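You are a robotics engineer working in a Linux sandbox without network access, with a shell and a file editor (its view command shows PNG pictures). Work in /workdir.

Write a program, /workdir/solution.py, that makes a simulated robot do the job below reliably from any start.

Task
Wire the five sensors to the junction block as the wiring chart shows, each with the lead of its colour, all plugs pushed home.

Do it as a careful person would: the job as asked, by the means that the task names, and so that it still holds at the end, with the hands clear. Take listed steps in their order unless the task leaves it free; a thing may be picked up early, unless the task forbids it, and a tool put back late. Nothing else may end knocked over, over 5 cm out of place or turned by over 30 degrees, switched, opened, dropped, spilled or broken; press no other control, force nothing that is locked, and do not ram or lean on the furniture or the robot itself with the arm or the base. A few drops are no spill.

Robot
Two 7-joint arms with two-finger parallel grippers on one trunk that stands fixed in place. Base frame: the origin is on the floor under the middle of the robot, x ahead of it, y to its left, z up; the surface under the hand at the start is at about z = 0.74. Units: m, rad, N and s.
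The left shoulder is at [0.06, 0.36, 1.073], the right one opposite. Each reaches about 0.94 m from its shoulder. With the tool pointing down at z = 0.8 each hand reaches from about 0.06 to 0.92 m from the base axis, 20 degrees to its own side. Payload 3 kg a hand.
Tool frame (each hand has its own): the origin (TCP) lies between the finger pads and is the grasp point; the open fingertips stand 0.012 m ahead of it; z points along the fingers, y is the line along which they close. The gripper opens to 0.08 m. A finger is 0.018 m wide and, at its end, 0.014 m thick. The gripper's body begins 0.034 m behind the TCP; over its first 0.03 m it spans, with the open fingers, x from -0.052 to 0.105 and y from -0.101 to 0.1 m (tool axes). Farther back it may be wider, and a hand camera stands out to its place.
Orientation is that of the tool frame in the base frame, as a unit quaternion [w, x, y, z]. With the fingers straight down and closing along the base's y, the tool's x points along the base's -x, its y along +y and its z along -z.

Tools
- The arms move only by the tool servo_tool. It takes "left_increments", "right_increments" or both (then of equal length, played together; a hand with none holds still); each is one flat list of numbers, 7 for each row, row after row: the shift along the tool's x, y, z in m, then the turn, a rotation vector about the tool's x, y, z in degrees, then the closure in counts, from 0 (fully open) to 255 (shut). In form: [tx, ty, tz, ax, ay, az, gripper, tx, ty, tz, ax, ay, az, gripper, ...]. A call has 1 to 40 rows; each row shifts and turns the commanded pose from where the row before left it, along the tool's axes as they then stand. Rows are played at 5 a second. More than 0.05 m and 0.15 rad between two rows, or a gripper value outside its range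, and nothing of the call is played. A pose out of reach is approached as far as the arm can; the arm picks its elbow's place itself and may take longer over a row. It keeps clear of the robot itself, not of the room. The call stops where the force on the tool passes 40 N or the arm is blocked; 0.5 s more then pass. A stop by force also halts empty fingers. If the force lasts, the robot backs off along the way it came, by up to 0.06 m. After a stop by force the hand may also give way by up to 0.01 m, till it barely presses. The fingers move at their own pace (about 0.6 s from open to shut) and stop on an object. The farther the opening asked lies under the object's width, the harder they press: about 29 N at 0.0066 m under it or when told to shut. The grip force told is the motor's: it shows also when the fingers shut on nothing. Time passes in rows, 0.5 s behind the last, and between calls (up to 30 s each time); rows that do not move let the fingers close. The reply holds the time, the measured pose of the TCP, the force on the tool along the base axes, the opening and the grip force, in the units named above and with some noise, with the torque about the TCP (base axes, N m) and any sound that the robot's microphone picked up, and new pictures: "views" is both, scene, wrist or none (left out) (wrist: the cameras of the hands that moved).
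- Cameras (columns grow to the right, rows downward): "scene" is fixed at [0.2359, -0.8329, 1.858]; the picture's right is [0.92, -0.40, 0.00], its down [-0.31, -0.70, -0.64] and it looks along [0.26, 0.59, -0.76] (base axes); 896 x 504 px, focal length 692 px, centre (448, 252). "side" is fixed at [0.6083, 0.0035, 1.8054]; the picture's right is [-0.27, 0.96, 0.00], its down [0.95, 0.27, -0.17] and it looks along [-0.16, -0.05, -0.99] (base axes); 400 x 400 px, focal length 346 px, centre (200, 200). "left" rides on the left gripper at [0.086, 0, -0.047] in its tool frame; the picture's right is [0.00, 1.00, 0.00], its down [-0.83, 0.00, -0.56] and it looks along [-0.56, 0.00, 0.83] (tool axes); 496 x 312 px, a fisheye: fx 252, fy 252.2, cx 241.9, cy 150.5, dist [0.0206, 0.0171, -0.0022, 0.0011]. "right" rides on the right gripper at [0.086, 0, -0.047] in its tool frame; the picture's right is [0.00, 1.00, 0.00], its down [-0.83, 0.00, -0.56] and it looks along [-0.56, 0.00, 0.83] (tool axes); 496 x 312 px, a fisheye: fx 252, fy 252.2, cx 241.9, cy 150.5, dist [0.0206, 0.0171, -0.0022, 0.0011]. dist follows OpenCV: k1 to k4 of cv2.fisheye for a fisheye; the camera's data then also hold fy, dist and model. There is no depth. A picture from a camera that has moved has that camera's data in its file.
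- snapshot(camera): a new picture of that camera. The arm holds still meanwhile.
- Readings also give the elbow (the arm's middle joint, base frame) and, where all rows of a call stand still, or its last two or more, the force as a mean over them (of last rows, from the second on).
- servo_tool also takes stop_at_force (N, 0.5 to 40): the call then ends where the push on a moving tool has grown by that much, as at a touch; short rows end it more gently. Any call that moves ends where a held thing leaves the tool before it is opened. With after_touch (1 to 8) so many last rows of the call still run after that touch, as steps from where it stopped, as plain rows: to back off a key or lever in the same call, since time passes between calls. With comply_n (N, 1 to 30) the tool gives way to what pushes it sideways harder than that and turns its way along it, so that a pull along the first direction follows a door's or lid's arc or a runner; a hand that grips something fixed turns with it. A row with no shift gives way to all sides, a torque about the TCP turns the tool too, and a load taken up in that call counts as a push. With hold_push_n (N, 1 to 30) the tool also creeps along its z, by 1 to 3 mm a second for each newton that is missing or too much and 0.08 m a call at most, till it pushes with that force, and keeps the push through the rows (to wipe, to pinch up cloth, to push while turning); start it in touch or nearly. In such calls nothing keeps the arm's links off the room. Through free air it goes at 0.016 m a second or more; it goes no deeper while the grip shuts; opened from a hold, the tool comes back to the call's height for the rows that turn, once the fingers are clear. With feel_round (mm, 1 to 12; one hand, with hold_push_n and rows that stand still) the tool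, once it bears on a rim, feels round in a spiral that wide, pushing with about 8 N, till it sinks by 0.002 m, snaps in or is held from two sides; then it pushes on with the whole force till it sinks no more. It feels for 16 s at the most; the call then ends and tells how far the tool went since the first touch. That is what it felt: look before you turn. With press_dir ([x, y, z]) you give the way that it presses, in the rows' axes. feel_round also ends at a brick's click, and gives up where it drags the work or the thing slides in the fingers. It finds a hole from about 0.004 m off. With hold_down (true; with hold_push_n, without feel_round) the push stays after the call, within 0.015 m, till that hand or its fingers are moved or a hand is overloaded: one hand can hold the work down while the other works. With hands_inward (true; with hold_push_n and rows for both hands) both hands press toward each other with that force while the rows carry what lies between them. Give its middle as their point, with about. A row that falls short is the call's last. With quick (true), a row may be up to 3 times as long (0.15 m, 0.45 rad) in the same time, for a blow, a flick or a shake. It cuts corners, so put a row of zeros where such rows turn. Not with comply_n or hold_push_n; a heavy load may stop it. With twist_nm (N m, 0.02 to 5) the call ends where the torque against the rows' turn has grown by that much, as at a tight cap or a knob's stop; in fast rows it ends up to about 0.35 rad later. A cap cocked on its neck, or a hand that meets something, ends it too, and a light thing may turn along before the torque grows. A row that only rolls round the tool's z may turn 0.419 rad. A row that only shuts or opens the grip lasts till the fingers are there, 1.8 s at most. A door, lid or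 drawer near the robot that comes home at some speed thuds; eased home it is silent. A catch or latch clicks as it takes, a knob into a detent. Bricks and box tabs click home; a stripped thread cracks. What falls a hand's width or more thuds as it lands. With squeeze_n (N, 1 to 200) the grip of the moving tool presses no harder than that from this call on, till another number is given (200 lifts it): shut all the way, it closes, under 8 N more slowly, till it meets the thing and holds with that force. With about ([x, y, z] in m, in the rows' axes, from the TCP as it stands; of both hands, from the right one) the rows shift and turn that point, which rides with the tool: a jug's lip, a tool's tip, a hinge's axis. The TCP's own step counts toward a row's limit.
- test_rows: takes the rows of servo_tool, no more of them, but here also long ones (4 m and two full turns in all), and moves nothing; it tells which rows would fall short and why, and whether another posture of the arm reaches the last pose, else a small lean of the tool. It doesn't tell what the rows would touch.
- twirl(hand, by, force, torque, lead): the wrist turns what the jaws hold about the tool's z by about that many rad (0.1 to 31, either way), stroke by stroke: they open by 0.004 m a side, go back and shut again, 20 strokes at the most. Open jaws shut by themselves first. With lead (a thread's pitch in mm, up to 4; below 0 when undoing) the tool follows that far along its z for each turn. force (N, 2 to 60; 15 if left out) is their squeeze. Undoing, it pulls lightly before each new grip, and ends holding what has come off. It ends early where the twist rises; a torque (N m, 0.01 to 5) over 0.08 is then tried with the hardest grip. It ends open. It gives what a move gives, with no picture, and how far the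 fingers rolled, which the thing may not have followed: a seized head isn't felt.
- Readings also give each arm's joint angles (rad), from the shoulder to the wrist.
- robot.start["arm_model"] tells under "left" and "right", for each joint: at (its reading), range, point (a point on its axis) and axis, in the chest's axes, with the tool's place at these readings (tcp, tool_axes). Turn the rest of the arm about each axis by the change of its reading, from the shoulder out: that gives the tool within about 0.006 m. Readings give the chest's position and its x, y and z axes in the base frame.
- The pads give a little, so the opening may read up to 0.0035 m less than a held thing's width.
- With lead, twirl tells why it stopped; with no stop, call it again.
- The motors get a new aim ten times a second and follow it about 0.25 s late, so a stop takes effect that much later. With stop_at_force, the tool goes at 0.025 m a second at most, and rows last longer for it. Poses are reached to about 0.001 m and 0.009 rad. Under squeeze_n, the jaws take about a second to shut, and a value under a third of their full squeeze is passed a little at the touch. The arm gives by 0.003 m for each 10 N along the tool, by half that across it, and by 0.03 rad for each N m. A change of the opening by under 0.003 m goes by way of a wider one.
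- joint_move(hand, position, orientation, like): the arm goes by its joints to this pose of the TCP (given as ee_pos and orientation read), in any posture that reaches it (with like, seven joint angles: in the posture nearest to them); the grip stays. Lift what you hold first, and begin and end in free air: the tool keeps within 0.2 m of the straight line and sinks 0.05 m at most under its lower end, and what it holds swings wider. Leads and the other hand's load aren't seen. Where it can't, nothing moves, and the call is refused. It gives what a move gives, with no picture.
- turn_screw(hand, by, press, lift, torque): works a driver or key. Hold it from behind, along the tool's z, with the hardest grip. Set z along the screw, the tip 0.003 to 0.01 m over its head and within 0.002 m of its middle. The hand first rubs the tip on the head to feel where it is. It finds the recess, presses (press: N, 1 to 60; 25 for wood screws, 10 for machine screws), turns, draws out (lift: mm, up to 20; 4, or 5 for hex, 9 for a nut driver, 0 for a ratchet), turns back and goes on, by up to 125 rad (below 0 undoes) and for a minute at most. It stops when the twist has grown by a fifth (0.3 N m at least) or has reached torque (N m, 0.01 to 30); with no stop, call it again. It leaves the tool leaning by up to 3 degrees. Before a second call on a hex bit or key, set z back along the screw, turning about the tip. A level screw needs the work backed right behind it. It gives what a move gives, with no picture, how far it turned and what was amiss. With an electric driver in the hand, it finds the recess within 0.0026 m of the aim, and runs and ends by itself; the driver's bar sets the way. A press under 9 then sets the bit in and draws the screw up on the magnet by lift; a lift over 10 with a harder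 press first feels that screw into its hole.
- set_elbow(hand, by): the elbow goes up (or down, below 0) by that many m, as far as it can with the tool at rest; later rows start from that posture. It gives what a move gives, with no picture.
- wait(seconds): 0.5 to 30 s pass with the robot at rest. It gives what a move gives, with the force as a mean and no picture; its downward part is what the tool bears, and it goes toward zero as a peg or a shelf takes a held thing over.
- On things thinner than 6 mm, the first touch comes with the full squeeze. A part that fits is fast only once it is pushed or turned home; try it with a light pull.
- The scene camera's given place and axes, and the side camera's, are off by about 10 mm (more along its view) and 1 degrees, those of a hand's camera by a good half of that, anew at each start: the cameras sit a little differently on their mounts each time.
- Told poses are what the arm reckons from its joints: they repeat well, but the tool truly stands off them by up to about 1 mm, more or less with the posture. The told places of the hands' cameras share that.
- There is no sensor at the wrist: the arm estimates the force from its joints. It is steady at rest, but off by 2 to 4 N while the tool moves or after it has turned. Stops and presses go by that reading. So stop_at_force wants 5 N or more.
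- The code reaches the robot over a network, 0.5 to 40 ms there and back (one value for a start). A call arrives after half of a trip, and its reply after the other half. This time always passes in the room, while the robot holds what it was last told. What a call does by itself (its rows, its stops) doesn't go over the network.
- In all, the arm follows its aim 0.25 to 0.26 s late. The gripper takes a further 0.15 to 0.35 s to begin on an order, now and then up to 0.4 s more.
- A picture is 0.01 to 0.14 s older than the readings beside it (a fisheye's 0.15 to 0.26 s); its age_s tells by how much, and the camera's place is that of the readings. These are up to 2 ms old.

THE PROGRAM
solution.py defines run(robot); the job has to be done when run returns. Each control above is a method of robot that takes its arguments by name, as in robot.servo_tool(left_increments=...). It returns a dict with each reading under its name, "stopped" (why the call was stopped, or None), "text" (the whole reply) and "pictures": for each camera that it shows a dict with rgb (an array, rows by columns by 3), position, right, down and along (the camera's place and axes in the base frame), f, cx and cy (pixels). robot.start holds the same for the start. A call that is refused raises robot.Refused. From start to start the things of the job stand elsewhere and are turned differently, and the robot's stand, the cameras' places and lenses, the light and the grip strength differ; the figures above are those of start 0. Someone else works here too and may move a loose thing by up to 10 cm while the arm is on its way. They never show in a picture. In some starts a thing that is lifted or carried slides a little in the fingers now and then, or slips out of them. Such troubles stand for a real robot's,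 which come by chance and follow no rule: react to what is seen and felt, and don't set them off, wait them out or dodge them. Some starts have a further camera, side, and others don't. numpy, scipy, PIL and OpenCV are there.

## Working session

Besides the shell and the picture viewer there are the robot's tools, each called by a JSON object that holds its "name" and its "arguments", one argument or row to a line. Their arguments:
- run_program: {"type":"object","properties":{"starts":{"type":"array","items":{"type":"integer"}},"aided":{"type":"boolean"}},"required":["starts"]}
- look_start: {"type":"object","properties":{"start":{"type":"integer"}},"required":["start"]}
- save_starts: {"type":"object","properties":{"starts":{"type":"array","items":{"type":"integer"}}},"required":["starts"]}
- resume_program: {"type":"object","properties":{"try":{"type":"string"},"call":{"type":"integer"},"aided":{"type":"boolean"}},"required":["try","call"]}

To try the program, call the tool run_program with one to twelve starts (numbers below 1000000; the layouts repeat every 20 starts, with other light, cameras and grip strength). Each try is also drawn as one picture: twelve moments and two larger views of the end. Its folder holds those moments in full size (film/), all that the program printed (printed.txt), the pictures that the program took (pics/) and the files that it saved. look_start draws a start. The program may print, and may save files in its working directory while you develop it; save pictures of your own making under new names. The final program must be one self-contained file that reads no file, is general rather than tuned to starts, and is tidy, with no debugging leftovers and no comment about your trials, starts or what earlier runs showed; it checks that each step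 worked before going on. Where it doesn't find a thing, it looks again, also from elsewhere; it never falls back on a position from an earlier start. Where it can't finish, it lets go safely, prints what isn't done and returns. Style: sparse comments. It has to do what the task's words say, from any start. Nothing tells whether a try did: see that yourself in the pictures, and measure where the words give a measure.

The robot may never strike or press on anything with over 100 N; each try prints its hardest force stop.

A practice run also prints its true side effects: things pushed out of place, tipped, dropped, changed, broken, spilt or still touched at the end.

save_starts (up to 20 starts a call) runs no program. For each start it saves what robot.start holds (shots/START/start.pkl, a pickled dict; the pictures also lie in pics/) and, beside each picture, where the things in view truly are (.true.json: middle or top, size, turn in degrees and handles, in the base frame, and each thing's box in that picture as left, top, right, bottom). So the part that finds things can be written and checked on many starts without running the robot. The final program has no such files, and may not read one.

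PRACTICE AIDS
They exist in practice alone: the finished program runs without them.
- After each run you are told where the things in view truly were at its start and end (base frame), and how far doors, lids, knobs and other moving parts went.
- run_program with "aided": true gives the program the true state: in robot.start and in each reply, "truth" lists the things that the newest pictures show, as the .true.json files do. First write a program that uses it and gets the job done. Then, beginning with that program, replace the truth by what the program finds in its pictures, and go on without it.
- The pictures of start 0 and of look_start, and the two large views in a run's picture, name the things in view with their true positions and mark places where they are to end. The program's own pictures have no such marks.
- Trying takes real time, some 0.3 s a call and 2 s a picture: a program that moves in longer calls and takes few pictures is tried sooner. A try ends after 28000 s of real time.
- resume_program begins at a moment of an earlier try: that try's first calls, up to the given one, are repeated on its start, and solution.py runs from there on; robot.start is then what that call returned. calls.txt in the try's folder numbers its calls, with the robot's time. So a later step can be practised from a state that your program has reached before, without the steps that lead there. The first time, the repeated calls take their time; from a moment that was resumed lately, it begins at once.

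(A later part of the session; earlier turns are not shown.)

View /workdir/v/scene0.jpg

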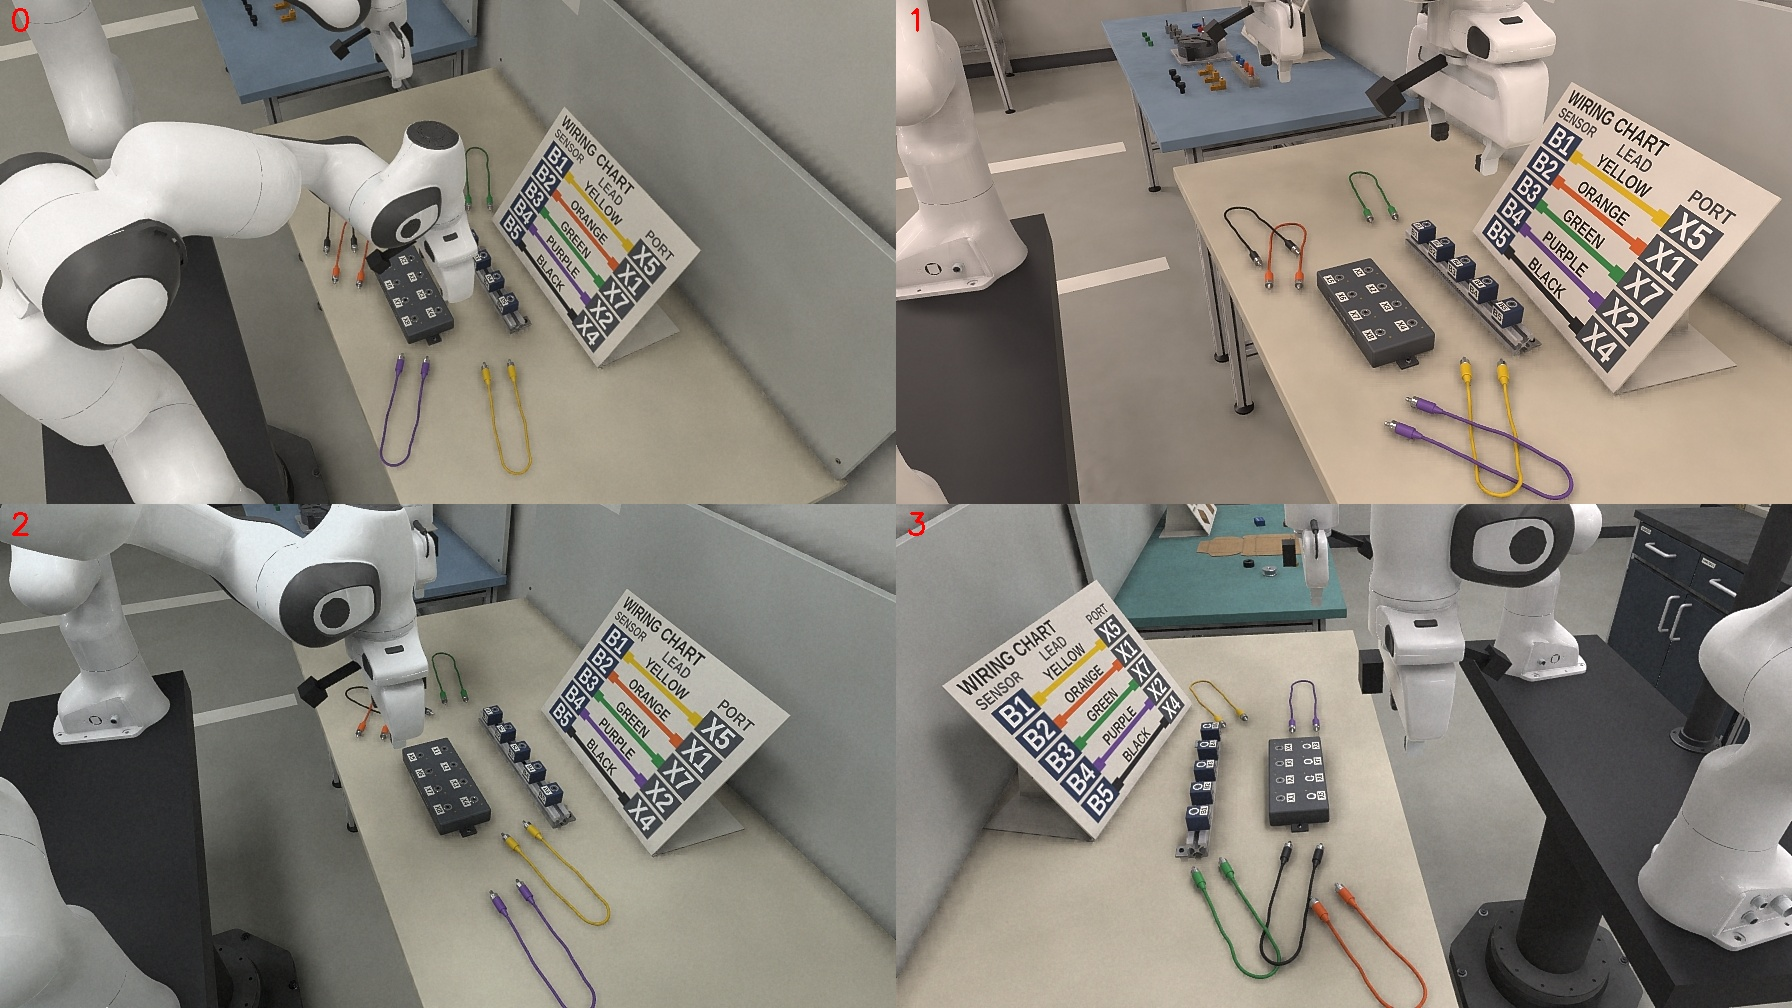

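View /workdir/v/scene4.jpg

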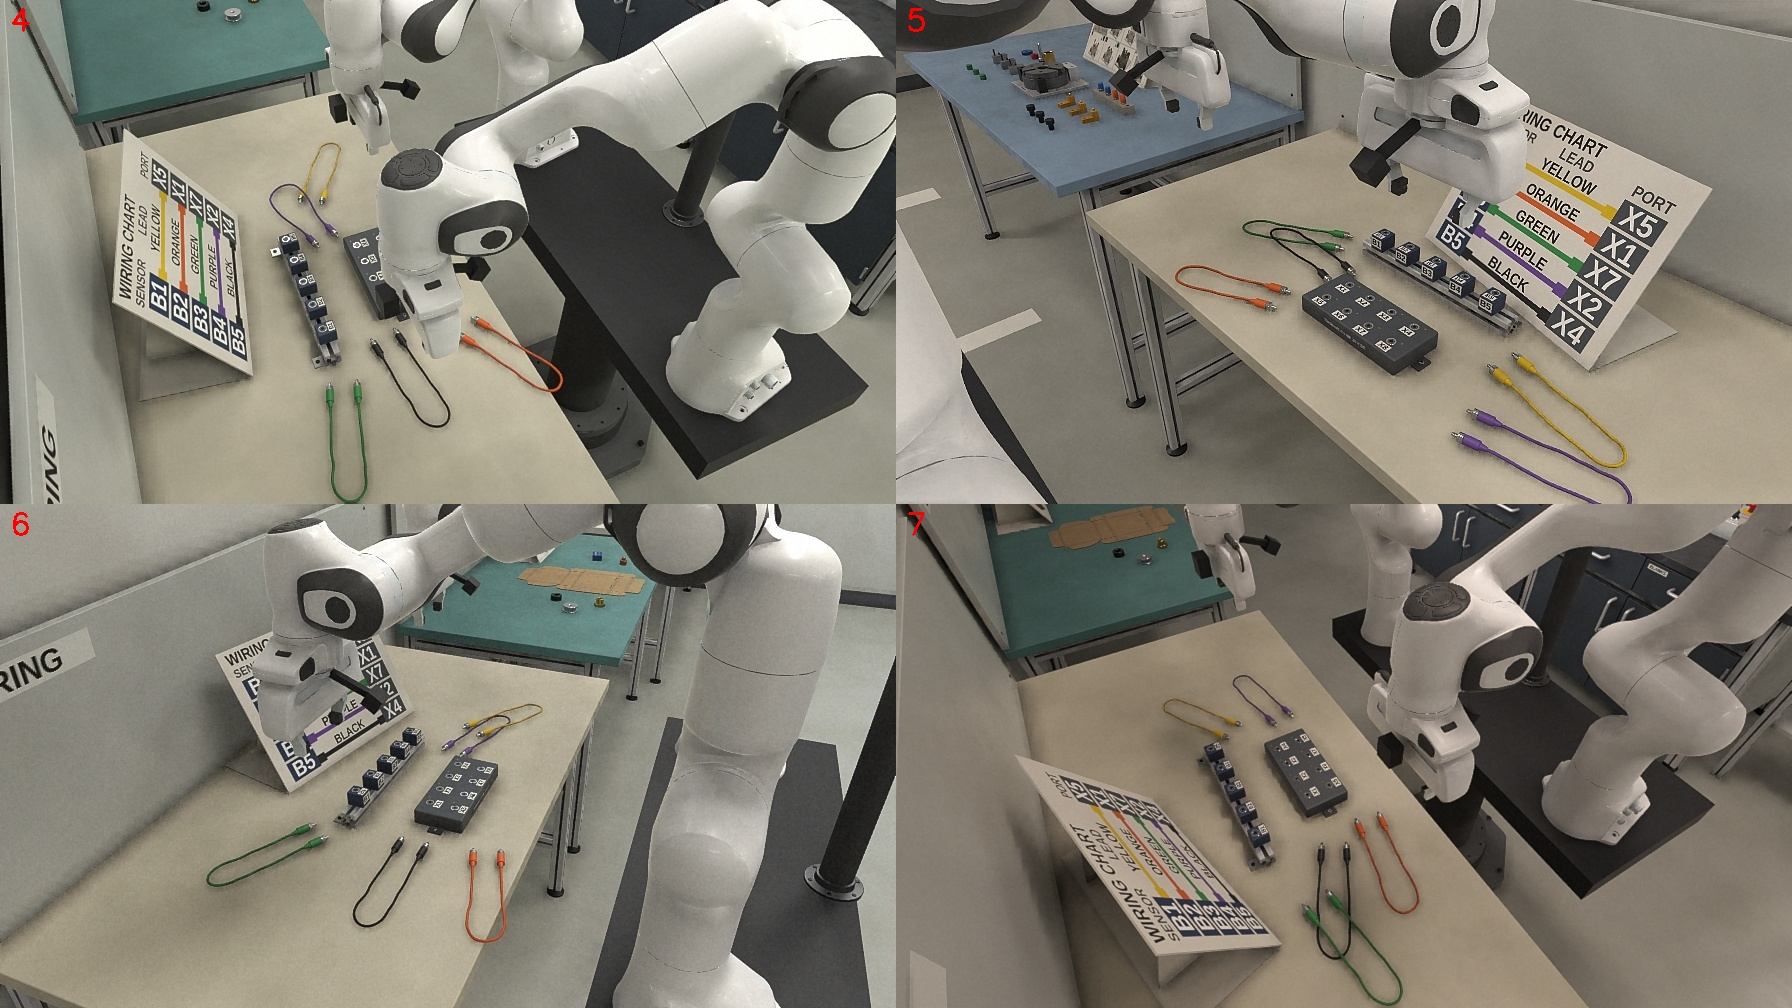

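View /workdir/v/scene8.jpg

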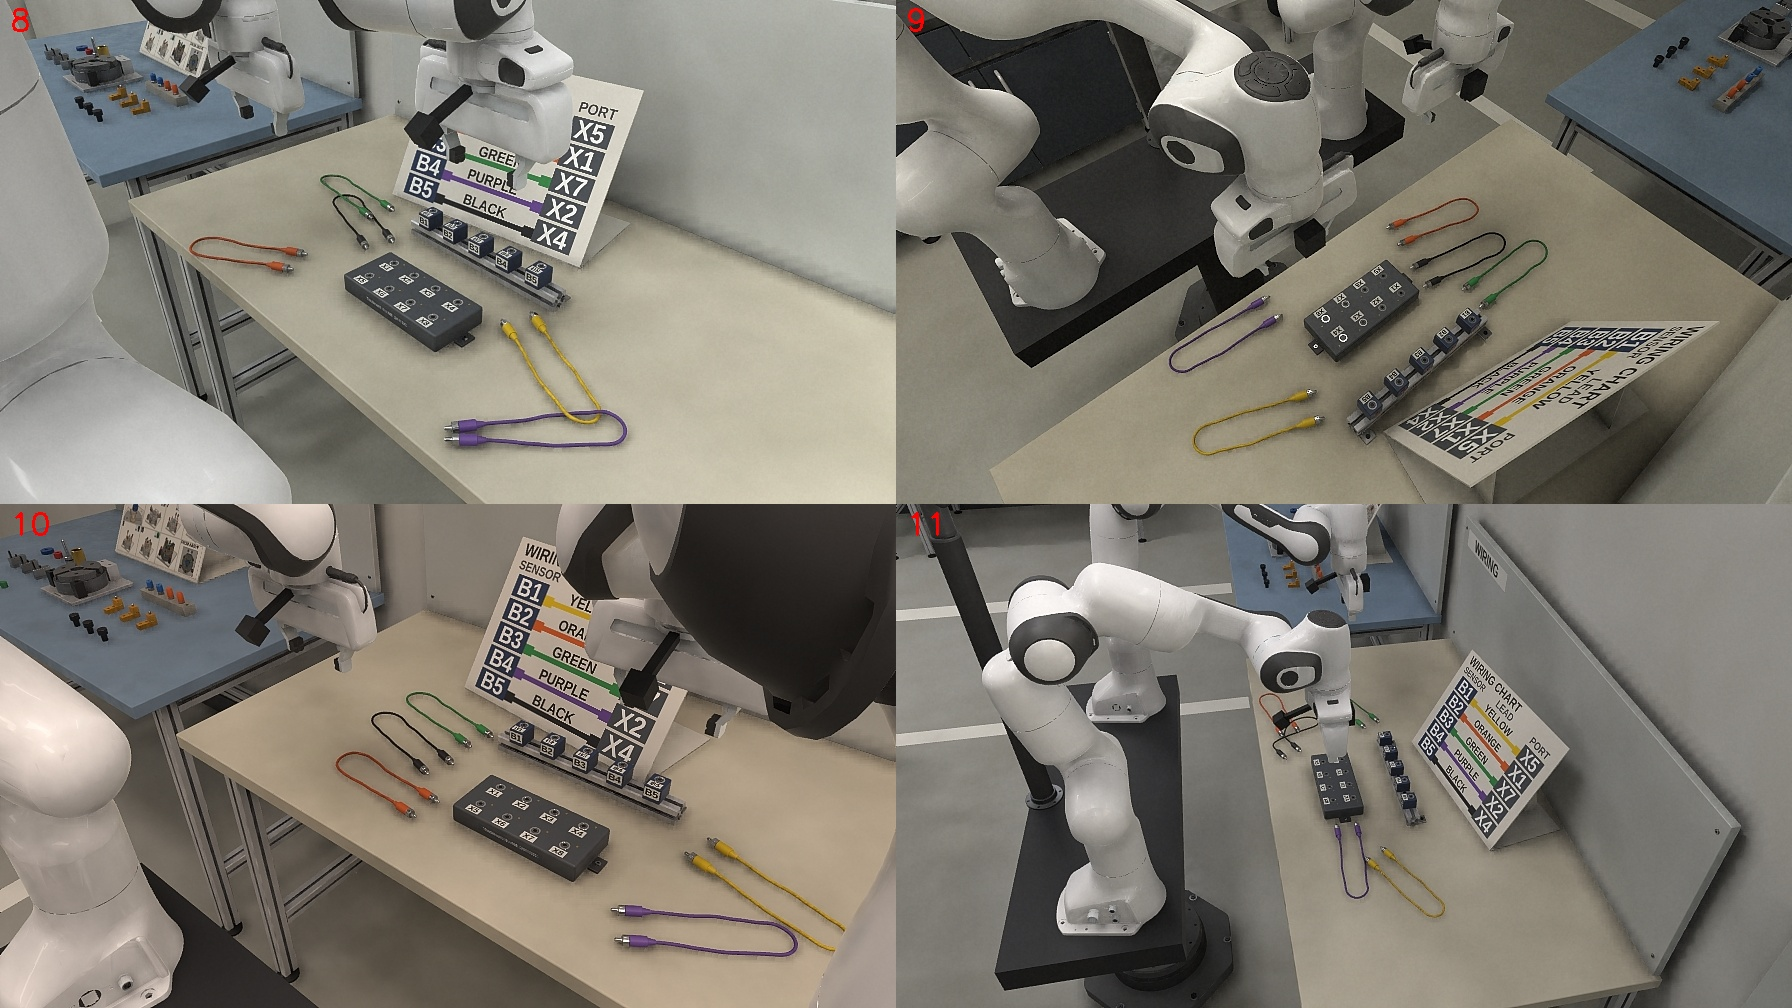

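View /workdir/v/scene12.jpg

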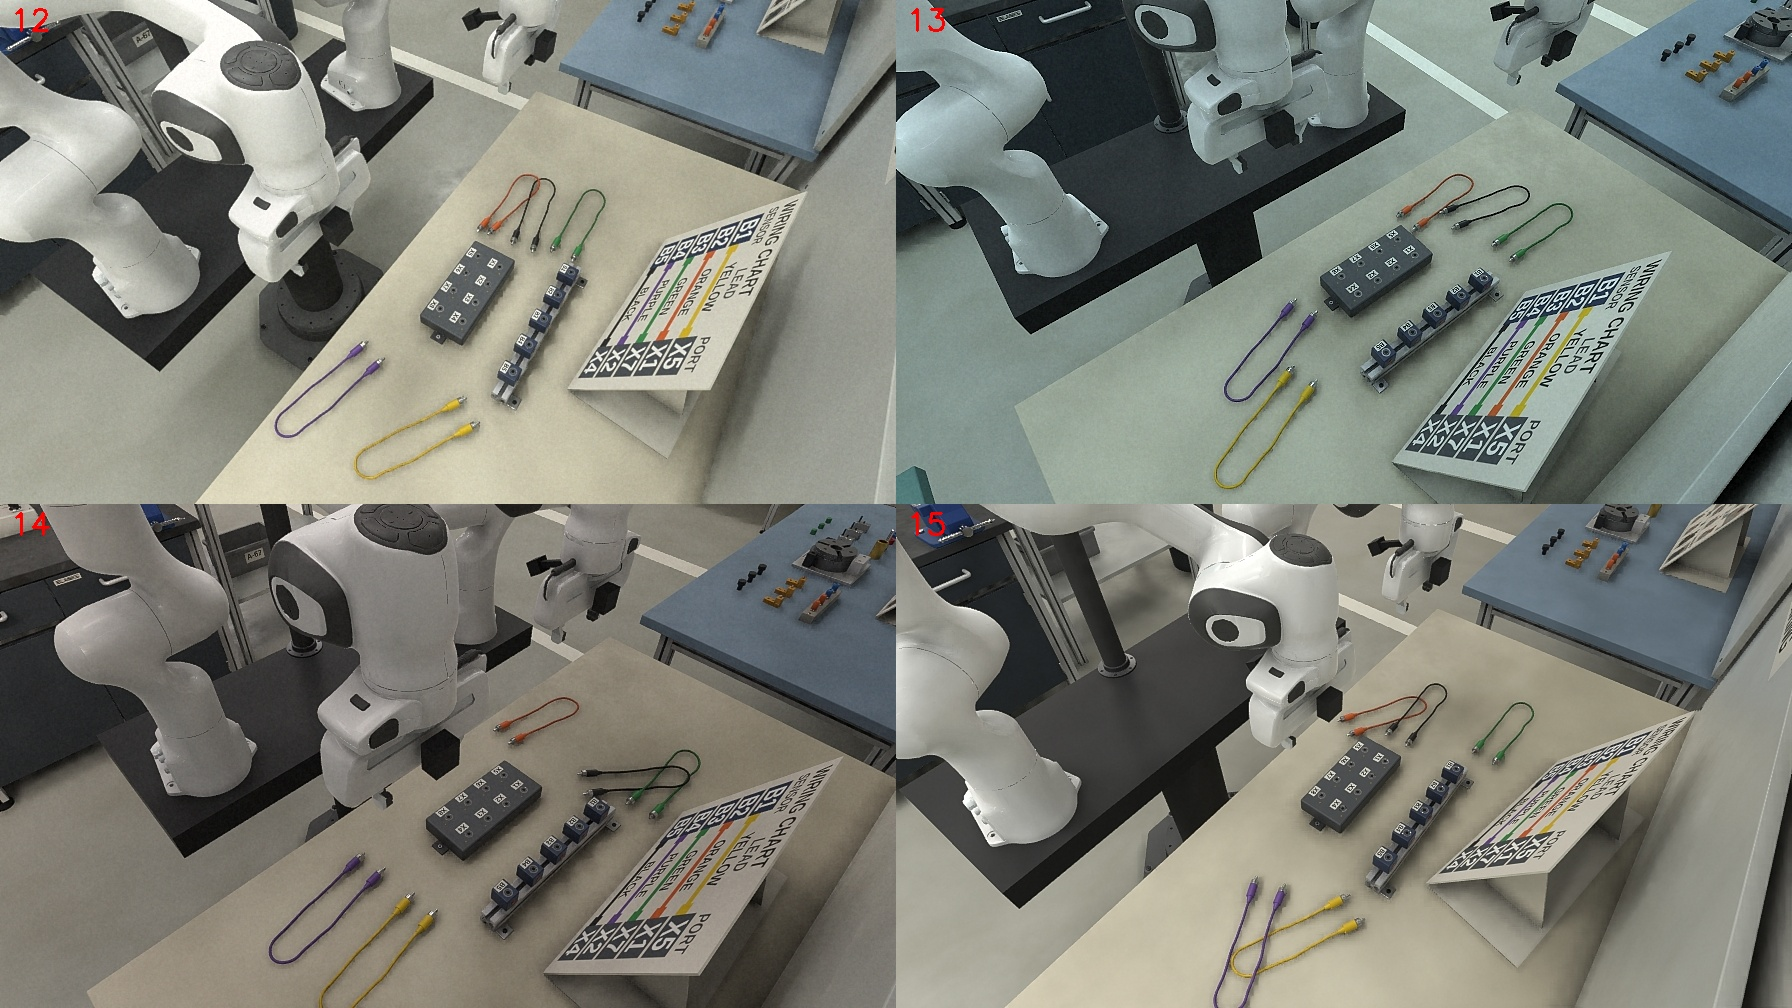

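View /workdir/v/scene16.jpg

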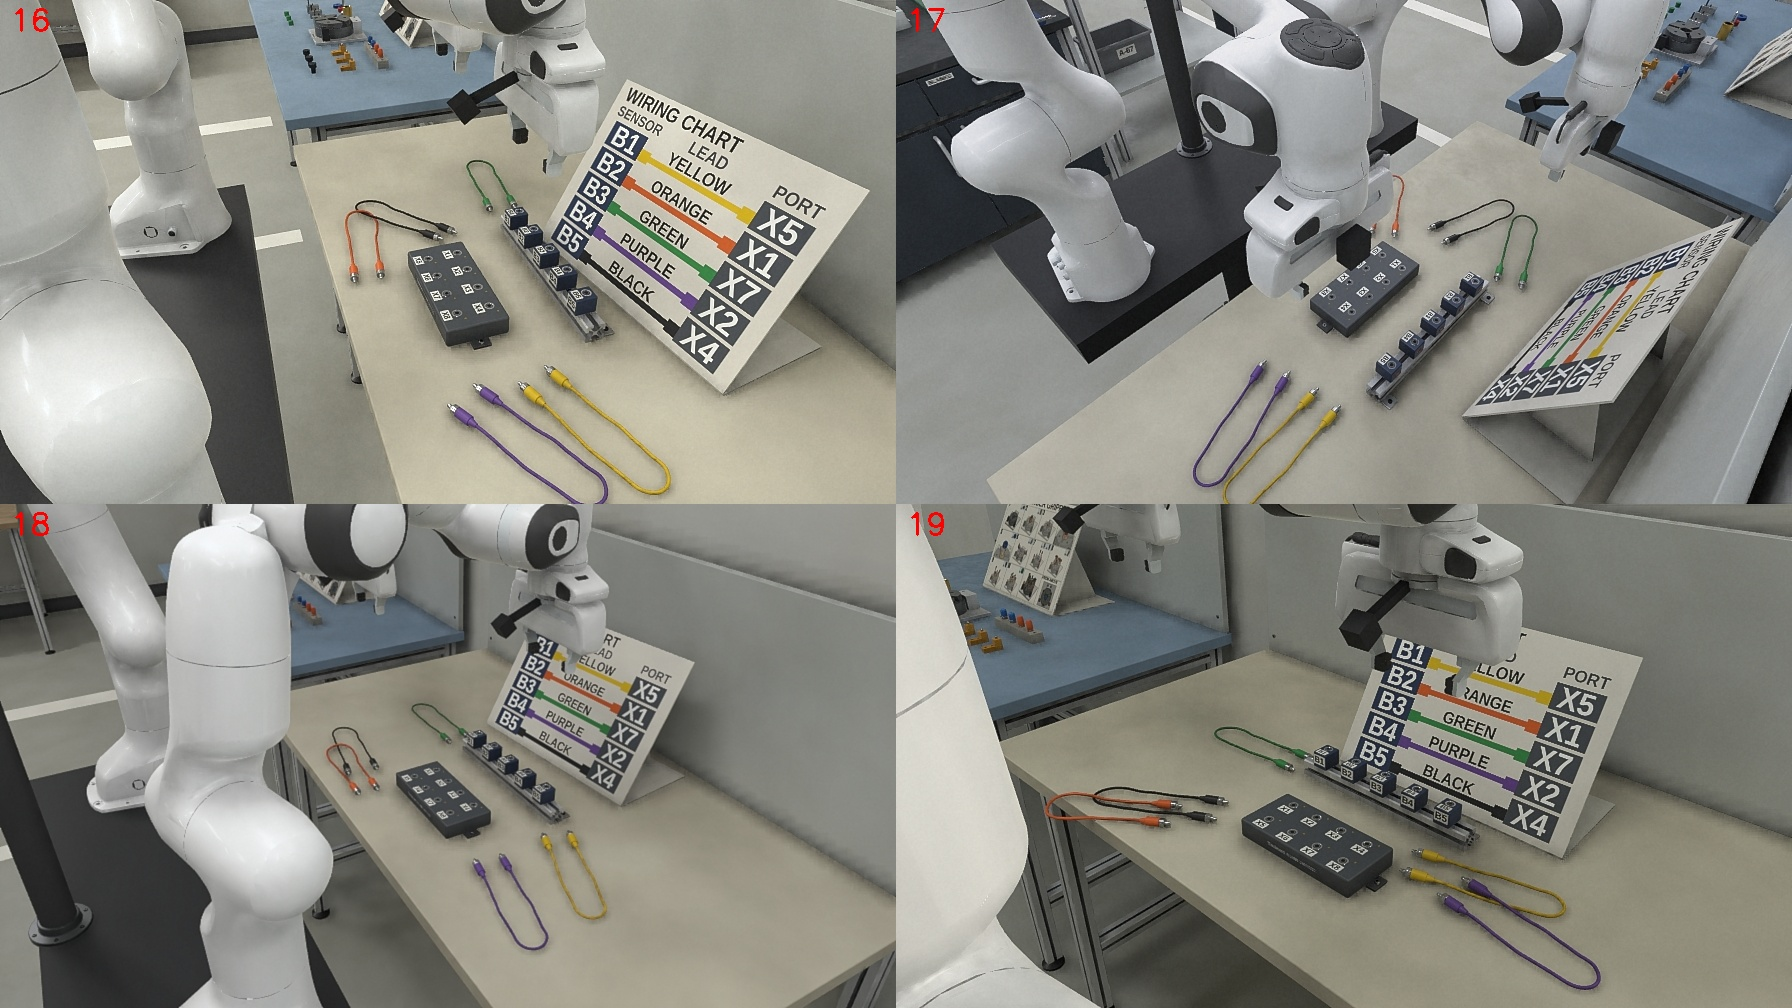

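```bash
cd /workdir && python3 -c "
import json,glob
names=set()
for s in range(20):
  T={}
  for f in glob.glob(f'shots/{s}/pics/*.true.json'):
    for t in json.load(open(f))['things']:
      T[(t['name'],tuple(t['centre']))]=t; names.add(t['name'])
  print(s,' | '.join(f\"{k[0][:2]} {k[1][0]:.2f},{k[1][1]:.2f},{k[1][2]:.3f} {t['yaw']:.0f}\" for k,t in sorted(T.items()) if 'lead' not in k[0]))
print(names)
"
```

```text
0 bl 0.39,0.15,0.747 159 | bl 0.44,0.13,0.747 172 | gr 0.72,0.14,0.747 153 | gr 0.76,0.12,0.747 143 | or 0.38,0.06,0.747 156 | or 0.42,0.03,0.747 151 | pu 0.42,-0.19,0.747 145 | pu 0.47,-0.22,0.747 -30 | wi 0.85,-0.13,0.873 -88 | ye 0.56,-0.27,0.747 161 | ye 0.61,-0.29,0.747 -14
1 bl 0.49,0.17,0.747 -179 | bl 0.56,0.17,0.747 -124 | gr 0.72,0.22,0.747 164 | gr 0.77,0.21,0.747 154 | or 0.49,0.10,0.747 -14 | or 0.53,0.07,0.747 -20 | pu 0.54,-0.27,0.748 3 | pu 0.58,-0.24,0.747 25 | wi 0.94,-0.13,0.873 -98 | ye 0.67,-0.21,0.747 -27 | ye 0.71,-0.23,0.747 -30
2 bl 0.60,0.10,0.748 -62 | bl 0.65,0.13,0.748 -100 | gr 0.70,0.16,0.747 164 | gr 0.75,0.15,0.747 154 | or 0.50,0.12,0.747 -43 | or 0.55,0.09,0.747 -21 | pu 0.59,-0.36,0.747 -178 | pu 0.64,-0.36,0.747 7 | ye 0.66,-0.27,0.747 -169 | ye 0.71,-0.25,0.747 15
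3 bl 0.58,0.23,0.747 -15 | bl 0.63,0.22,0.747 -15 | gr 0.71,0.24,0.747 24 | gr 0.76,0.26,0.747 24 | or 0.55,0.31,0.747 -155 | or 0.58,0.33,0.747 27 | pu 0.56,-0.13,0.747 176 | pu 0.61,-0.13,0.747 1 | ye 0.71,-0.18,0.747 -156 | ye 0.75,-0.16,0.747 29
4 bl 0.53,0.06,0.747 -177 | bl 0.58,0.07,0.747 173 | gr 0.64,0.14,0.747 160 | gr 0.69,0.12,0.747 150 | or 0.38,0.09,0.747 -151 | or 0.42,0.11,0.747 -151 | pu 0.56,-0.26,0.747 -165 | pu 0.61,-0.24,0.747 -165 | wi 0.86,-0.19,0.873 -99 | ye 0.55,-0.36,0.747 147 | ye 0.59,-0.39,0.747 -28
5 bl 0.69,0.05,0.747 -12 | bl 0.74,0.04,0.747 -11 | gr 0.76,0.11,0.747 29 | gr 0.81,0.13,0.747 -159 | or 0.56,0.05,0.747 -161 | or 0.61,0.07,0.747 26 | pu 0.59,-0.35,0.747 -167 | pu 0.64,-0.34,0.747 17 | ye 0.72,-0.31,0.747 167 | ye 0.77,-0.32,0.747 -8
6 bl 0.50,0.18,0.747 178 | bl 0.55,0.18,0.747 168 | gr 0.69,0.23,0.747 145 | gr 0.73,0.20,0.747 135 | or 0.37,0.15,0.747 -161 | or 0.41,0.16,0.747 -164 | pu 0.55,-0.16,0.747 10 | pu 0.59,-0.17,0.747 -10 | wi 0.87,-0.11,0.873 -102 | ye 0.54,-0.26,0.747 -67 | ye 0.58,-0.28,0.747 -76
7 bl 0.52,0.21,0.747 149 | bl 0.56,0.19,0.747 146 | gr 0.59,0.28,0.747 -134 | gr 0.64,0.29,0.748 -38 | or 0.42,0.19,0.747 165 | or 0.47,0.18,0.747 -8 | pu 0.45,-0.19,0.747 -173 | pu 0.50,-0.18,0.747 12 | ye 0.58,-0.22,0.747 -151 | ye 0.62,-0.20,0.747 33
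8 bl 0.61,0.14,0.747 157 | bl 0.66,0.13,0.747 -14 | gr 0.68,0.22,0.747 -10 | gr 0.72,0.21,0.747 -7 | or 0.46,0.17,0.747 -156 | or 0.51,0.20,0.747 31 | pu 0.42,-0.29,0.747 45 | pu 0.44,-0.28,0.747 55 | ye 0.61,-0.20,0.747 156 | ye 0.66,-0.21,0.747 155
9 bl 0.50,0.21,0.747 164 | bl 0.55,0.20,0.747 154 | gr 0.60,0.26,0.747 174 | gr 0.64,0.25,0.747 164 | or 0.39,0.24,0.747 162 | or 0.44,0.23,0.747 -11 | pu 0.36,-0.09,0.747 172 | pu 0.41,-0.10,0.747 -4 | wi 0.83,0.12,0.873 -101 | ye 0.56,-0.14,0.747 155 | ye 0.61,-0.15,0.747 -21
10 bl 0.57,0.33,0.747 158 | bl 0.62,0.31,0.747 148 | gr 0.67,0.32,0.747 162 | gr 0.72,0.31,0.747 152 | or 0.47,0.27,0.747 170 | or 0.52,0.27,0.747 -3 | pu 0.46,-0.12,0.747 -159 | pu 0.50,-0.09,0.747 38 | ye 0.64,-0.12,0.747 166 | ye 0.69,-0.13,0.747 -10
11 bl 0.43,0.05,0.747 -155 | bl 0.47,0.07,0.747 -152 | gr 0.67,0.14,0.747 -159 | gr 0.71,0.16,0.747 -169 | or 0.44,0.15,0.747 -172 | or 0.49,0.16,0.747 120 | pu 0.53,-0.25,0.747 177 | pu 0.58,-0.25,0.747 -1 | ye 0.59,-0.36,0.747 -154 | ye 0.63,-0.34,0.747 31
12 bl 0.62,0.12,0.747 8 | bl 0.66,0.13,0.747 13 | gr 0.70,0.15,0.747 178 | gr 0.75,0.15,0.747 168 | or 0.54,0.12,0.747 176 | or 0.57,0.12,0.747 -10 | pu 0.49,-0.27,0.747 164 | pu 0.54,-0.28,0.747 -11 | ye 0.70,-0.26,0.747 146 | ye 0.74,-0.28,0.747 -29
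13 bl 0.48,0.33,0.747 162 | bl 0.52,0.32,0.747 151 | gr 0.60,0.35,0.747 174 | gr 0.65,0.35,0.747 164 | or 0.42,0.25,0.747 -180 | or 0.47,0.25,0.747 5 | pu 0.46,-0.08,0.747 -165 | pu 0.51,-0.07,0.747 20 | ye 0.57,-0.17,0.747 -165 | ye 0.62,-0.15,0.747 20
14 bl 0.58,0.17,0.747 -39 | bl 0.62,0.13,0.747 -33 | gr 0.68,0.18,0.747 -13 | gr 0.72,0.18,0.747 157 | or 0.37,0.14,0.747 167 | or 0.42,0.14,0.747 -6 | pu 0.43,-0.29,0.747 -175 | pu 0.47,-0.28,0.747 10 | ye 0.54,-0.28,0.747 -175 | ye 0.59,-0.27,0.747 10
15 bl 0.48,0.23,0.747 -5 | bl 0.53,0.23,0.747 4 | gr 0.66,0.29,0.747 174 | gr 0.71,0.29,0.747 164 | or 0.39,0.19,0.747 149 | or 0.43,0.17,0.747 -24 | pu 0.50,-0.23,0.747 26 | pu 0.54,-0.22,0.747 9 | ye 0.63,-0.17,0.747 152 | ye 0.67,-0.18,0.747 -25
16 bl 0.47,0.17,0.747 30 | bl 0.50,0.18,0.747 35 | gr 0.60,0.24,0.747 169 | gr 0.65,0.23,0.747 159 | or 0.31,0.11,0.747 -8 | or 0.36,0.10,0.747 -9 | pu 0.38,-0.23,0.747 -155 | pu 0.43,-0.21,0.747 29 | wi 0.78,-0.09,0.873 -81 | ye 0.48,-0.23,0.747 -164 | ye 0.53,-0.21,0.747 21
17 bl 0.45,0.19,0.747 159 | bl 0.49,0.17,0.747 149 | gr 0.62,0.16,0.747 -164 | gr 0.66,0.18,0.747 -174 | or 0.35,0.09,0.747 -146 | or 0.39,0.12,0.747 -146 | pu 0.44,-0.31,0.747 -166 | pu 0.48,-0.29,0.747 19 | wi 0.84,0.07,0.873 -92 | ye 0.54,-0.28,0.747 -180 | ye 0.58,-0.28,0.747 5
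18 bl 0.39,0.20,0.747 -7 | bl 0.45,0.19,0.747 168 | gr 0.64,0.22,0.747 175 | gr 0.68,0.21,0.747 165 | or 0.38,0.12,0.747 179 | or 0.41,0.12,0.747 176 | pu 0.46,-0.21,0.747 165 | pu 0.51,-0.22,0.747 -10 | wi 0.87,0.04,0.873 -84 | ye 0.60,-0.20,0.747 157 | ye 0.65,-0.22,0.747 -18
19 bl 0.54,0.13,0.747 -156 | bl 0.58,0.15,0.747 -169 | gr 0.74,0.15,0.747 178 | gr 0.78,0.15,0.747 168 | or 0.48,0.17,0.747 -147 | or 0.53,0.20,0.747 -147 | pu 0.64,-0.26,0.747 166 | pu 0.69,-0.27,0.747 -169 | wi 0.92,-0.11,0.873 -89 | ye 0.65,-0.20,0.747 -171 | ye 0.70,-0.18,0.747 20
{'purple plug', 'purple lead', 'yellow lead', 'black plug', 'wiring chart', 'orange lead', 'green lead', 'green plug', 'orange plug', 'black lead', 'yellow plug'}
```

```bash
mkdir -p /workdir/dev && cd /workdir && cat > dev/base.py <<'EOF'
import pickle
import numpy as np, cv2
from scipy.spatial.transform import Rotation as Rot
np.set_printoptions(suppress=True, precision=4, linewidth=200)
DOWN = np.diag([-1.0, 1.0, -1.0])
def rot(axis, deg): return Rot.from_euler(axis, deg, degrees=True).as_matrix()
def q2m(q): return Rot.from_quat([q[1], q[2], q[3], q[0]]).as_matrix()
def m2q(R):
    q = Rot.from_matrix(R).as_quat(); return [float(q[3]), float(q[0]), float(q[1]), float(q[2])]
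class Bot:
    def __init__(s, robot):
        s.r = robot; s.last = robot.start; s.grip = {'left': 0, 'right': 0}; s.n = 0; s.shots = []
    def pose(s, h): return np.array(s.last[h + '_ee_pos']), q2m(s.last[h + '_orientation'])
    def rows(s, h, p, R, step=0.04, turn=0.13, still=0):
        p0, R0 = s.pose(h); p = np.array(p, float)
        rv = Rot.from_matrix(R0.T @ R).as_rotvec()
        n = int(max(1, np.ceil(np.linalg.norm(p - p0) / step), np.ceil(np.linalg.norm(rv) / turn)))
        out = []; Rc = R0
        for i in range(n):
            out.append([*(Rc.T @ (p - p0) / n), *np.degrees(rv / n), s.grip[h]]); Rc = Rc @ Rot.from_rotvec(rv / n).as_matrix()
        return out + [[0] * 6 + [s.grip[h]]] * still
    def play(s, h, rows, **kw):
        for i in range(0, len(rows), 40):
            s.last = s.r.servo_tool(**{h + '_increments': [float(x) for r in rows[i:i + 40] for x in r]}, **kw)
            if s.last['stopped']: print('STOP', s.last['stopped']); break
        return s.last
    def move(s, h, p, R=None, step=0.04, turn=0.13, still=0, **kw):
        if R is None: R = s.pose(h)[1]
        s.play(h, s.rows(h, p, R, step, turn, still), **kw)
        p1, R1 = s.pose(h)
        print('move', h, 't=%.1f' % s.last['time'], np.array(p), 'err', (p1 - p) * 1000, np.degrees(Rot.from_matrix(R.T @ R1).as_rotvec()).round(2), 'F', s.last[h + '_force'], 'gap', s.last[h + '_finger_gap'])
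        return s.last
    def jaw(s, h, c, n=1, **kw):
        s.grip[h] = c; s.play(h, [[0] * 6 + [c]] * n, **kw); print('jaw', h, c, s.last[h + '_finger_gap'], s.last[h + '_grip_force'])
    def snap(s, c, tag=''):
        r = s.r.snapshot(camera=c); p = r['pictures'][c]
        if 'left_ee_pos' in r: s.last = r
        p = dict(p); p['cam'] = c; p['tag'] = tag; p['poses'] = {h: s.pose(h) for h in ('left', 'right')}
        p['gaps'] = {h: s.last[h + '_finger_gap'] for h in ('left', 'right')}
        s.shots.append(p); pickle.dump(s.shots, open('shots.pkl', 'wb')); return r
EOF
cat dev/base.py > solution.py; cat >> solution.py <<'EOF'
def run(robot):
    b = Bot(robot)
    b.move('left', [0.45, 0.35, 1.05], DOWN)
    print(b.last['text'])
    # camera straight down
    R = DOWN @ rot('y', 34)
    cam = np.array([0.086, 0, -0.047])
    for c in ([0.55, -0.08, 1.05], [0.5, -0.08, 0.95], [0.62, -0.08, 0.97], [0.5, -0.12, 0.91], [0.58, -0.27, 0.87]):
        b.move('right', np.array(c) - R @ cam, R, still=1); r = b.snap('right')
    print(r['text'], r.keys())
    b.move('right', [0.585, -0.28, 0.79], DOWN, still=1); b.snap('right')
    b.move('right', [0.585, -0.28, 0.86], DOWN, still=1)
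    b.move('right', [0.66, -0.1, 0.85], DOWN, still=1); b.snap('right')
    b.move('right', [0.53, -0.1, 0.83], DOWN, still=1); b.snap('right')
    b.move('right', [0.5, -0.1, 0.95], DOWN, still=1)
    # left camera looks at the right hand from its side
    Rl = rot('z', -90) @ DOWN @ rot('y', -50)
    b.move('left', np.array([0.5, 0.2, 0.99]) - Rl @ cam, Rl, still=1); b.snap('left'); b.snap('scene')
    b.move('right', [0.5, -0.03, 0.95], rot('z', 90) @ DOWN, still=1); b.snap('left'); b.snap('scene')
    print(b.last['text'])
EOF
```

```text
(no output)
```

{"name": "run_program", "arguments": {
  "starts": [0]
}}

```text
start 0: the program ran to its end; ended at 24 s after 25 calls; force stops 0; side effects: none; picture: runs/002_start0/film.png
truly, at the start (base frame, m): yellow lead middle [0.555, -0.387, 0.743]; yellow plug middle [0.563, -0.273, 0.747], turned 161.0 degrees; yellow plug middle [0.609, -0.286, 0.747], turned -14.0 degrees; orange lead middle [0.451, 0.145, 0.743]; orange plug middle [0.38, 0.063, 0.747], turned 156.0 degrees; orange plug middle [0.422, 0.03, 0.747], turned 151.0 degrees; green lead middle [0.785, 0.236, 0.743]; green plug middle [0.719, 0.142, 0.747], turned 153.0 degrees; green plug middle [0.763, 0.123, 0.747], turned 143.0 degrees; purple lead middle [0.385, -0.298, 0.743]; purple plug middle [0.424, -0.191, 0.747], turned 145.0 degrees; purple plug middle [0.465, -0.216, 0.747], turned -30.0 degrees; black lead middle [0.45, 0.242, 0.745]; black plug middle [0.386, 0.146, 0.747], turned 159.0 degrees; black plug middle [0.441, 0.127, 0.747], turned 172.0 degrees; wiring chart middle [0.848, -0.131, 0.873], turned -88.0 degrees
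truly, at the end (base frame, m): yellow lead middle [0.555, -0.387, 0.743]; yellow plug middle [0.563, -0.273, 0.747], turned 161.0 degrees; yellow plug middle [0.609, -0.286, 0.747], turned -14.0 degrees; orange lead middle [0.451, 0.145, 0.743]; orange plug middle [0.38, 0.063, 0.747], turned 156.0 degrees; orange plug middle [0.422, 0.03, 0.747], turned 151.0 degrees; green lead middle [0.785, 0.236, 0.743]; green plug middle [0.719, 0.142, 0.747], turned 153.0 degrees; green plug middle [0.763, 0.123, 0.747], turned 143.0 degrees; purple lead middle [0.385, -0.298, 0.743]; purple plug middle [0.424, -0.191, 0.747], turned 145.0 degrees; purple plug middle [0.465, -0.216, 0.747], turned -30.0 degrees; black lead middle [0.45, 0.242, 0.745]; black plug middle [0.386, 0.146, 0.747], turned 159.0 degrees; black plug middle [0.441, 0.127, 0.747], turned 172.0 degrees; wiring chart middle [0.848, -0.131, 0.873], turned -88.0 degrees
, 2.443, 0.021, 0.852, 0.339]
right_elbow: [0.09, -0.3441, 1.3981]
left joints allow a turn about the tool's z of: [4.538, -2.967]
chest position: [0.0, 0.0001, 1.0731]
chest axes: [[1.0, 0.0002, 0.0002], [-0.0002, 1.0, 0.0], [-0.0002, 0.0, 1.0]]
move right t=3.4 [ 0.595  -0.08    0.9629] err [ 0.6848  0.1    -0.4446] [ 0.25 -0.06 -0.04] F [0.0, -3.0, 0.8] gap 0.0801
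move right t=4.8 [ 0.545  -0.08    0.8629] err [-0.5152 -0.4     0.1554] [-0.08  0.19 -0.14] F [0.1, 0.0, 0.4] gap 0.0801
move right t=6.3 [ 0.665  -0.08    0.8829] err [ 0.3848 -0.3     0.4554] [-0.32 -0.06  0.26] F [0.9, -0.7, 0.7] gap 0.0801
move right t=7.8 [ 0.545  -0.12    0.8229] err [-0.4152 -0.5     0.1554] [ 0.14 -0.28 -0.08] F [-0.2, 0.9, -0.9] gap 0.0801
move right t=9.7 [ 0.625  -0.27    0.7829] err [-0.1152  0.1    -0.5446] [-0.04  0.19 -0.25] F [0.0, -0.2, 1.3] gap 0.0801
taken dict_keys(['stopped', 'text', 'taken', 'pictures'])
move right t=11.5 [ 0.585 -0.28   0.79 ] err [0.1 0.  0.4] [0.34 0.   0.46] F [-0.6, -2.1, 0.6] gap 0.0801
move right t=12.6 [ 0.585 -0.28   0.86 ] err [-0.2  0.6 -0.2] [-0.11  0.    0.  ] F [-2.1, -1.8, 0.9] gap 0.0801
move right t=14.3 [ 0.66 -0.1   0.85] err [-0.8  0.2 -0.7] [0.   0.11 0.  ] F [-1.1, -1.0, 1.0] gap 0.0801
move right t=15.9 [ 0.53 -0.1   0.83] err [ 0.3 -0.5  0.7] [-0.11 -0.11  0.  ] F [-0.9, -1.7, 0.2] gap 0.0801
move right t=17.4 [ 0.5  -0.1   0.95] err [-0.1 -0.2 -0.3] [-0.11  0.    0.  ] F [-0.1, -1.5, 0.8] gap 0.0801
move left t=20.9 [0.5    0.1087 1.0257] err [-0.4    -0.5162 -0.0688] [-0.19 -0.12  0.18] F [2.4, 1.5, -3.4] gap 0.0801
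move right t=24.3 [ 0.5  -0.03  0.95] err [-0.5  0.6 -0.6] [ 0.    0.32 -0.16] F [2.2, 0.5, -1.7] gap 0.0801
time: 24.3
left_ee_pos: [0.4996, 0.1086, 1.0255]
left_orientation: [0.301, 0.641, 0.641, -0.297]
left_force: [2.4, 2.2, -4.2]
left_wrist_torque: [-0.24, 0.03, -0.15]
left_finger_gap: 0.0801
left_grip_force: 0.0
left_joint angles: [0.948, -0.141, -0.609, 2.452, 1.121, 0.834, -2.051]
left_elbow: [0.1122, 0.369, 1.3949]
right_ee_pos: [0.4995, -0.0294, 0.9494]
right_orientation: [0.002, 0.708, -0.706, 0.002]
right_force: [2.2, 0.5, -1.7]
right_wrist_torque: [0.22, 0.13, -0.06]
right_finger_gap: 0.0801
right_grip_force: 0.1
right_joint angles: [0.408, 0.171, 0.241, 2.194, -0.063, 0.785, -0.885]
right_elbow: [0.1741, -0.289, 1.371]
right joints allow a turn about the tool's z of: [2.967, -2.793]
chest position: [0.0002, 0.0001, 1.0731]
chest axes: [[1.0, 0.0, 0.0], [0.0, 1.0, 0.0], [0.0, 0.0, 1.0]]
```

```bash
cd /workdir; ls runs/002_start0 runs/002_start0/*/; cat runs/002_start0/calls.txt | head -8; head -30 runs/002_start0/printed.txt; cat > dev/mont.py <<'EOF'
import sys,cv2,numpy as np,os
def mont(ims,cols,scale=1.0,labels=None):
    ims=[cv2.resize(i,None,fx=scale,fy=scale,interpolation=cv2.INTER_CUBIC if scale>1 else cv2.INTER_AREA) for i in ims]
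    h=max(i.shape[0] for i in ims); w=max(i.shape[1] for i in ims)
    rows=(len(ims)+cols-1)//cols
    o=np.zeros((rows*h,cols*w,3),np.uint8)
    for k,i in enumerate(ims):
        if i.ndim==2: i=cv2.cvtColor(i,cv2.COLOR_GRAY2BGR)
        i=i.copy()
        if labels: cv2.putText(i,str(labels[k]),(3,14),0,0.5,(255,0,255),1)
        o[k//cols*h:k//cols*h+i.shape[0],k%cols*w:k%cols*w+i.shape[1]]=i
    return o
if __name__=='__main__':
    out,cols,scale=sys.argv[1],int(sys.argv[2]),float(sys.argv[3])
    fs=sys.argv[4:]
    cv2.imwrite(out,mont([cv2.imread(f) for f in fs],cols,scale,[os.path.basename(f)[:-4] for f in fs]))
EOF
python3 dev/mont.py v/a.jpg 2 1.8 $(ls runs/002_start0/pics/*right.png | tail -8 | head -4);python3 dev/mont.py v/b.jpg 2 1.8 $(ls runs/002_start0/pics/*right.png | tail -4); python3 dev/mont.py v/c.jpg 2 1.8 $(ls runs/002_start0/pics/*left.png | tail -2)
```

```text
runs/002_start0:
calls.txt
film
film.png
pics
printed.txt
shots.pkl
solution.py

runs/002_start0/film/:
00_0s.png
01_6s.png
02_6s.png
03_11s.png
04_11s.png
05_17s.png
06_17s.png
07_21s.png
08_21s.png
09_24s.png
10_24s.png
11_24s.png

runs/002_start0/pics/:
000_left.json
000_left.png
000_right.json
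000_right.png
000_scene.json
000_scene.png
000_side.json
000_side.png
003_right.json
003_right.png
005_right.json
005_right.png
008_right.json
008_right.png
010_right.json
010_right.png
012_right.json
012_right.png
015_right.json
015_right.png
018_right.json
018_right.png
020_right.json
020_right.png
024_left.json
024_left.png
025_scene.json
025_scene.png
027_left.json
027_left.png
028_scene.json
028_scene.png
1 1.7 s servo_tool
2 3.4 s servo_tool
3 3.5 s snapshot
4 4.8 s servo_tool
5 4.8 s snapshot
6 6.3 s servo_tool
7 6.3 s snapshot
8 7.8 s servo_tool
move left t=1.7 [0.45 0.35 1.05] err [0.  0.1 0.4] [ 0.   -0.11  0.  ] F [0.8, 0.2, 0.0] gap 0.0801
time: 1.7
left_ee_pos: [0.45, 0.3501, 1.0504]
left_orientation: [0.001, 0.0, 1.0, 0.0]
left_force: [0.8, 0.2, 0.0]
left_wrist_torque: [-0.08, 0.08, 0.15]
left_finger_gap: 0.0801
left_grip_force: 0.0
left_joint angles: [0.052, -0.461, -0.024, 2.595, -0.012, 1.004, 0.037]
left_elbow: [-0.0069, 0.3658, 1.3931]
right_ee_pos: [0.4953, -0.1985, 0.9999]
right_orientation: [0.0, -0.001, 1.0, 0.0]
right_force: [0.1, -1.1, 1.2]
right_wrist_torque: [0.06, 0.08, 0.09]
right_finger_gap: 0.0801
right_grip_force: 0.1
right_joint angles: [0.25, -0.154, 0.105, 2.443, 0.021, 0.852, 0.339]
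right_elbow: [0.09, -0.3441, 1.3981]
left joints allow a turn about the tool's z of: [4.538, -2.967]
chest position: [0.0, 0.0001, 1.0731]
chest axes: [[1.0, 0.0002, 0.0002], [-0.0002, 1.0, 0.0], [-0.0002, 0.0, 1.0]]
move right t=3.4 [ 0.595  -0.08    0.9629] err [ 0.6848  0.1    -0.4446] [ 0.25 -0.06 -0.04] F [0.0, -3.0, 0.8] gap 0.0801
move right t=4.8 [ 0.545  -0.08    0.8629] err [-0.5152 -0.4     0.1554] [-0.08  0.19 -0.14] F [0.1, 0.0, 0.4] gap 0.0801
move right t=6.3 [ 0.665  -0.08    0.8829] err [ 0.3848 -0.3     0.4554] [-0.32 -0.06  0.26] F [0.9, -0.7, 0.7] gap 0.0801
move right t=7.8 [ 0.545  -0.12    0.8229] err [-0.4152 -0.5     0.1554] [ 0.14 -0.28 -0.08] F [-0.2, 0.9, -0.9] gap 0.0801
move right t=9.7 [ 0.625  -0.27    0.7829] err [-0.1152  0.1    -0.5446] [-0.04  0.19 -0.25] F [0.0, -0.2, 1.3] gap 0.0801
taken dict_keys(['stopped', 'text', 'taken', 'pictures'])
move right t=11.5 [ 0.585 -0.28   0.79 ] err [0.1 0.  0.4] [0.34 0.   0.46] F [-0.6, -2.1, 0.6] gap 0.0801
move right t=12.6 [ 0.585 -0.28   0.86 ] err [-0.2  0.6 -0.2] [-0.11  0.    0.  ] F [-2.1, -1.8, 0.9] gap 0.0801
move right t=14.3 [ 0.66 -0.1   0.85] err [-0.8  0.2 -0.7] [0.   0.11 0.  ] F [-1.1, -1.0, 1.0] gap 0.0801
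```

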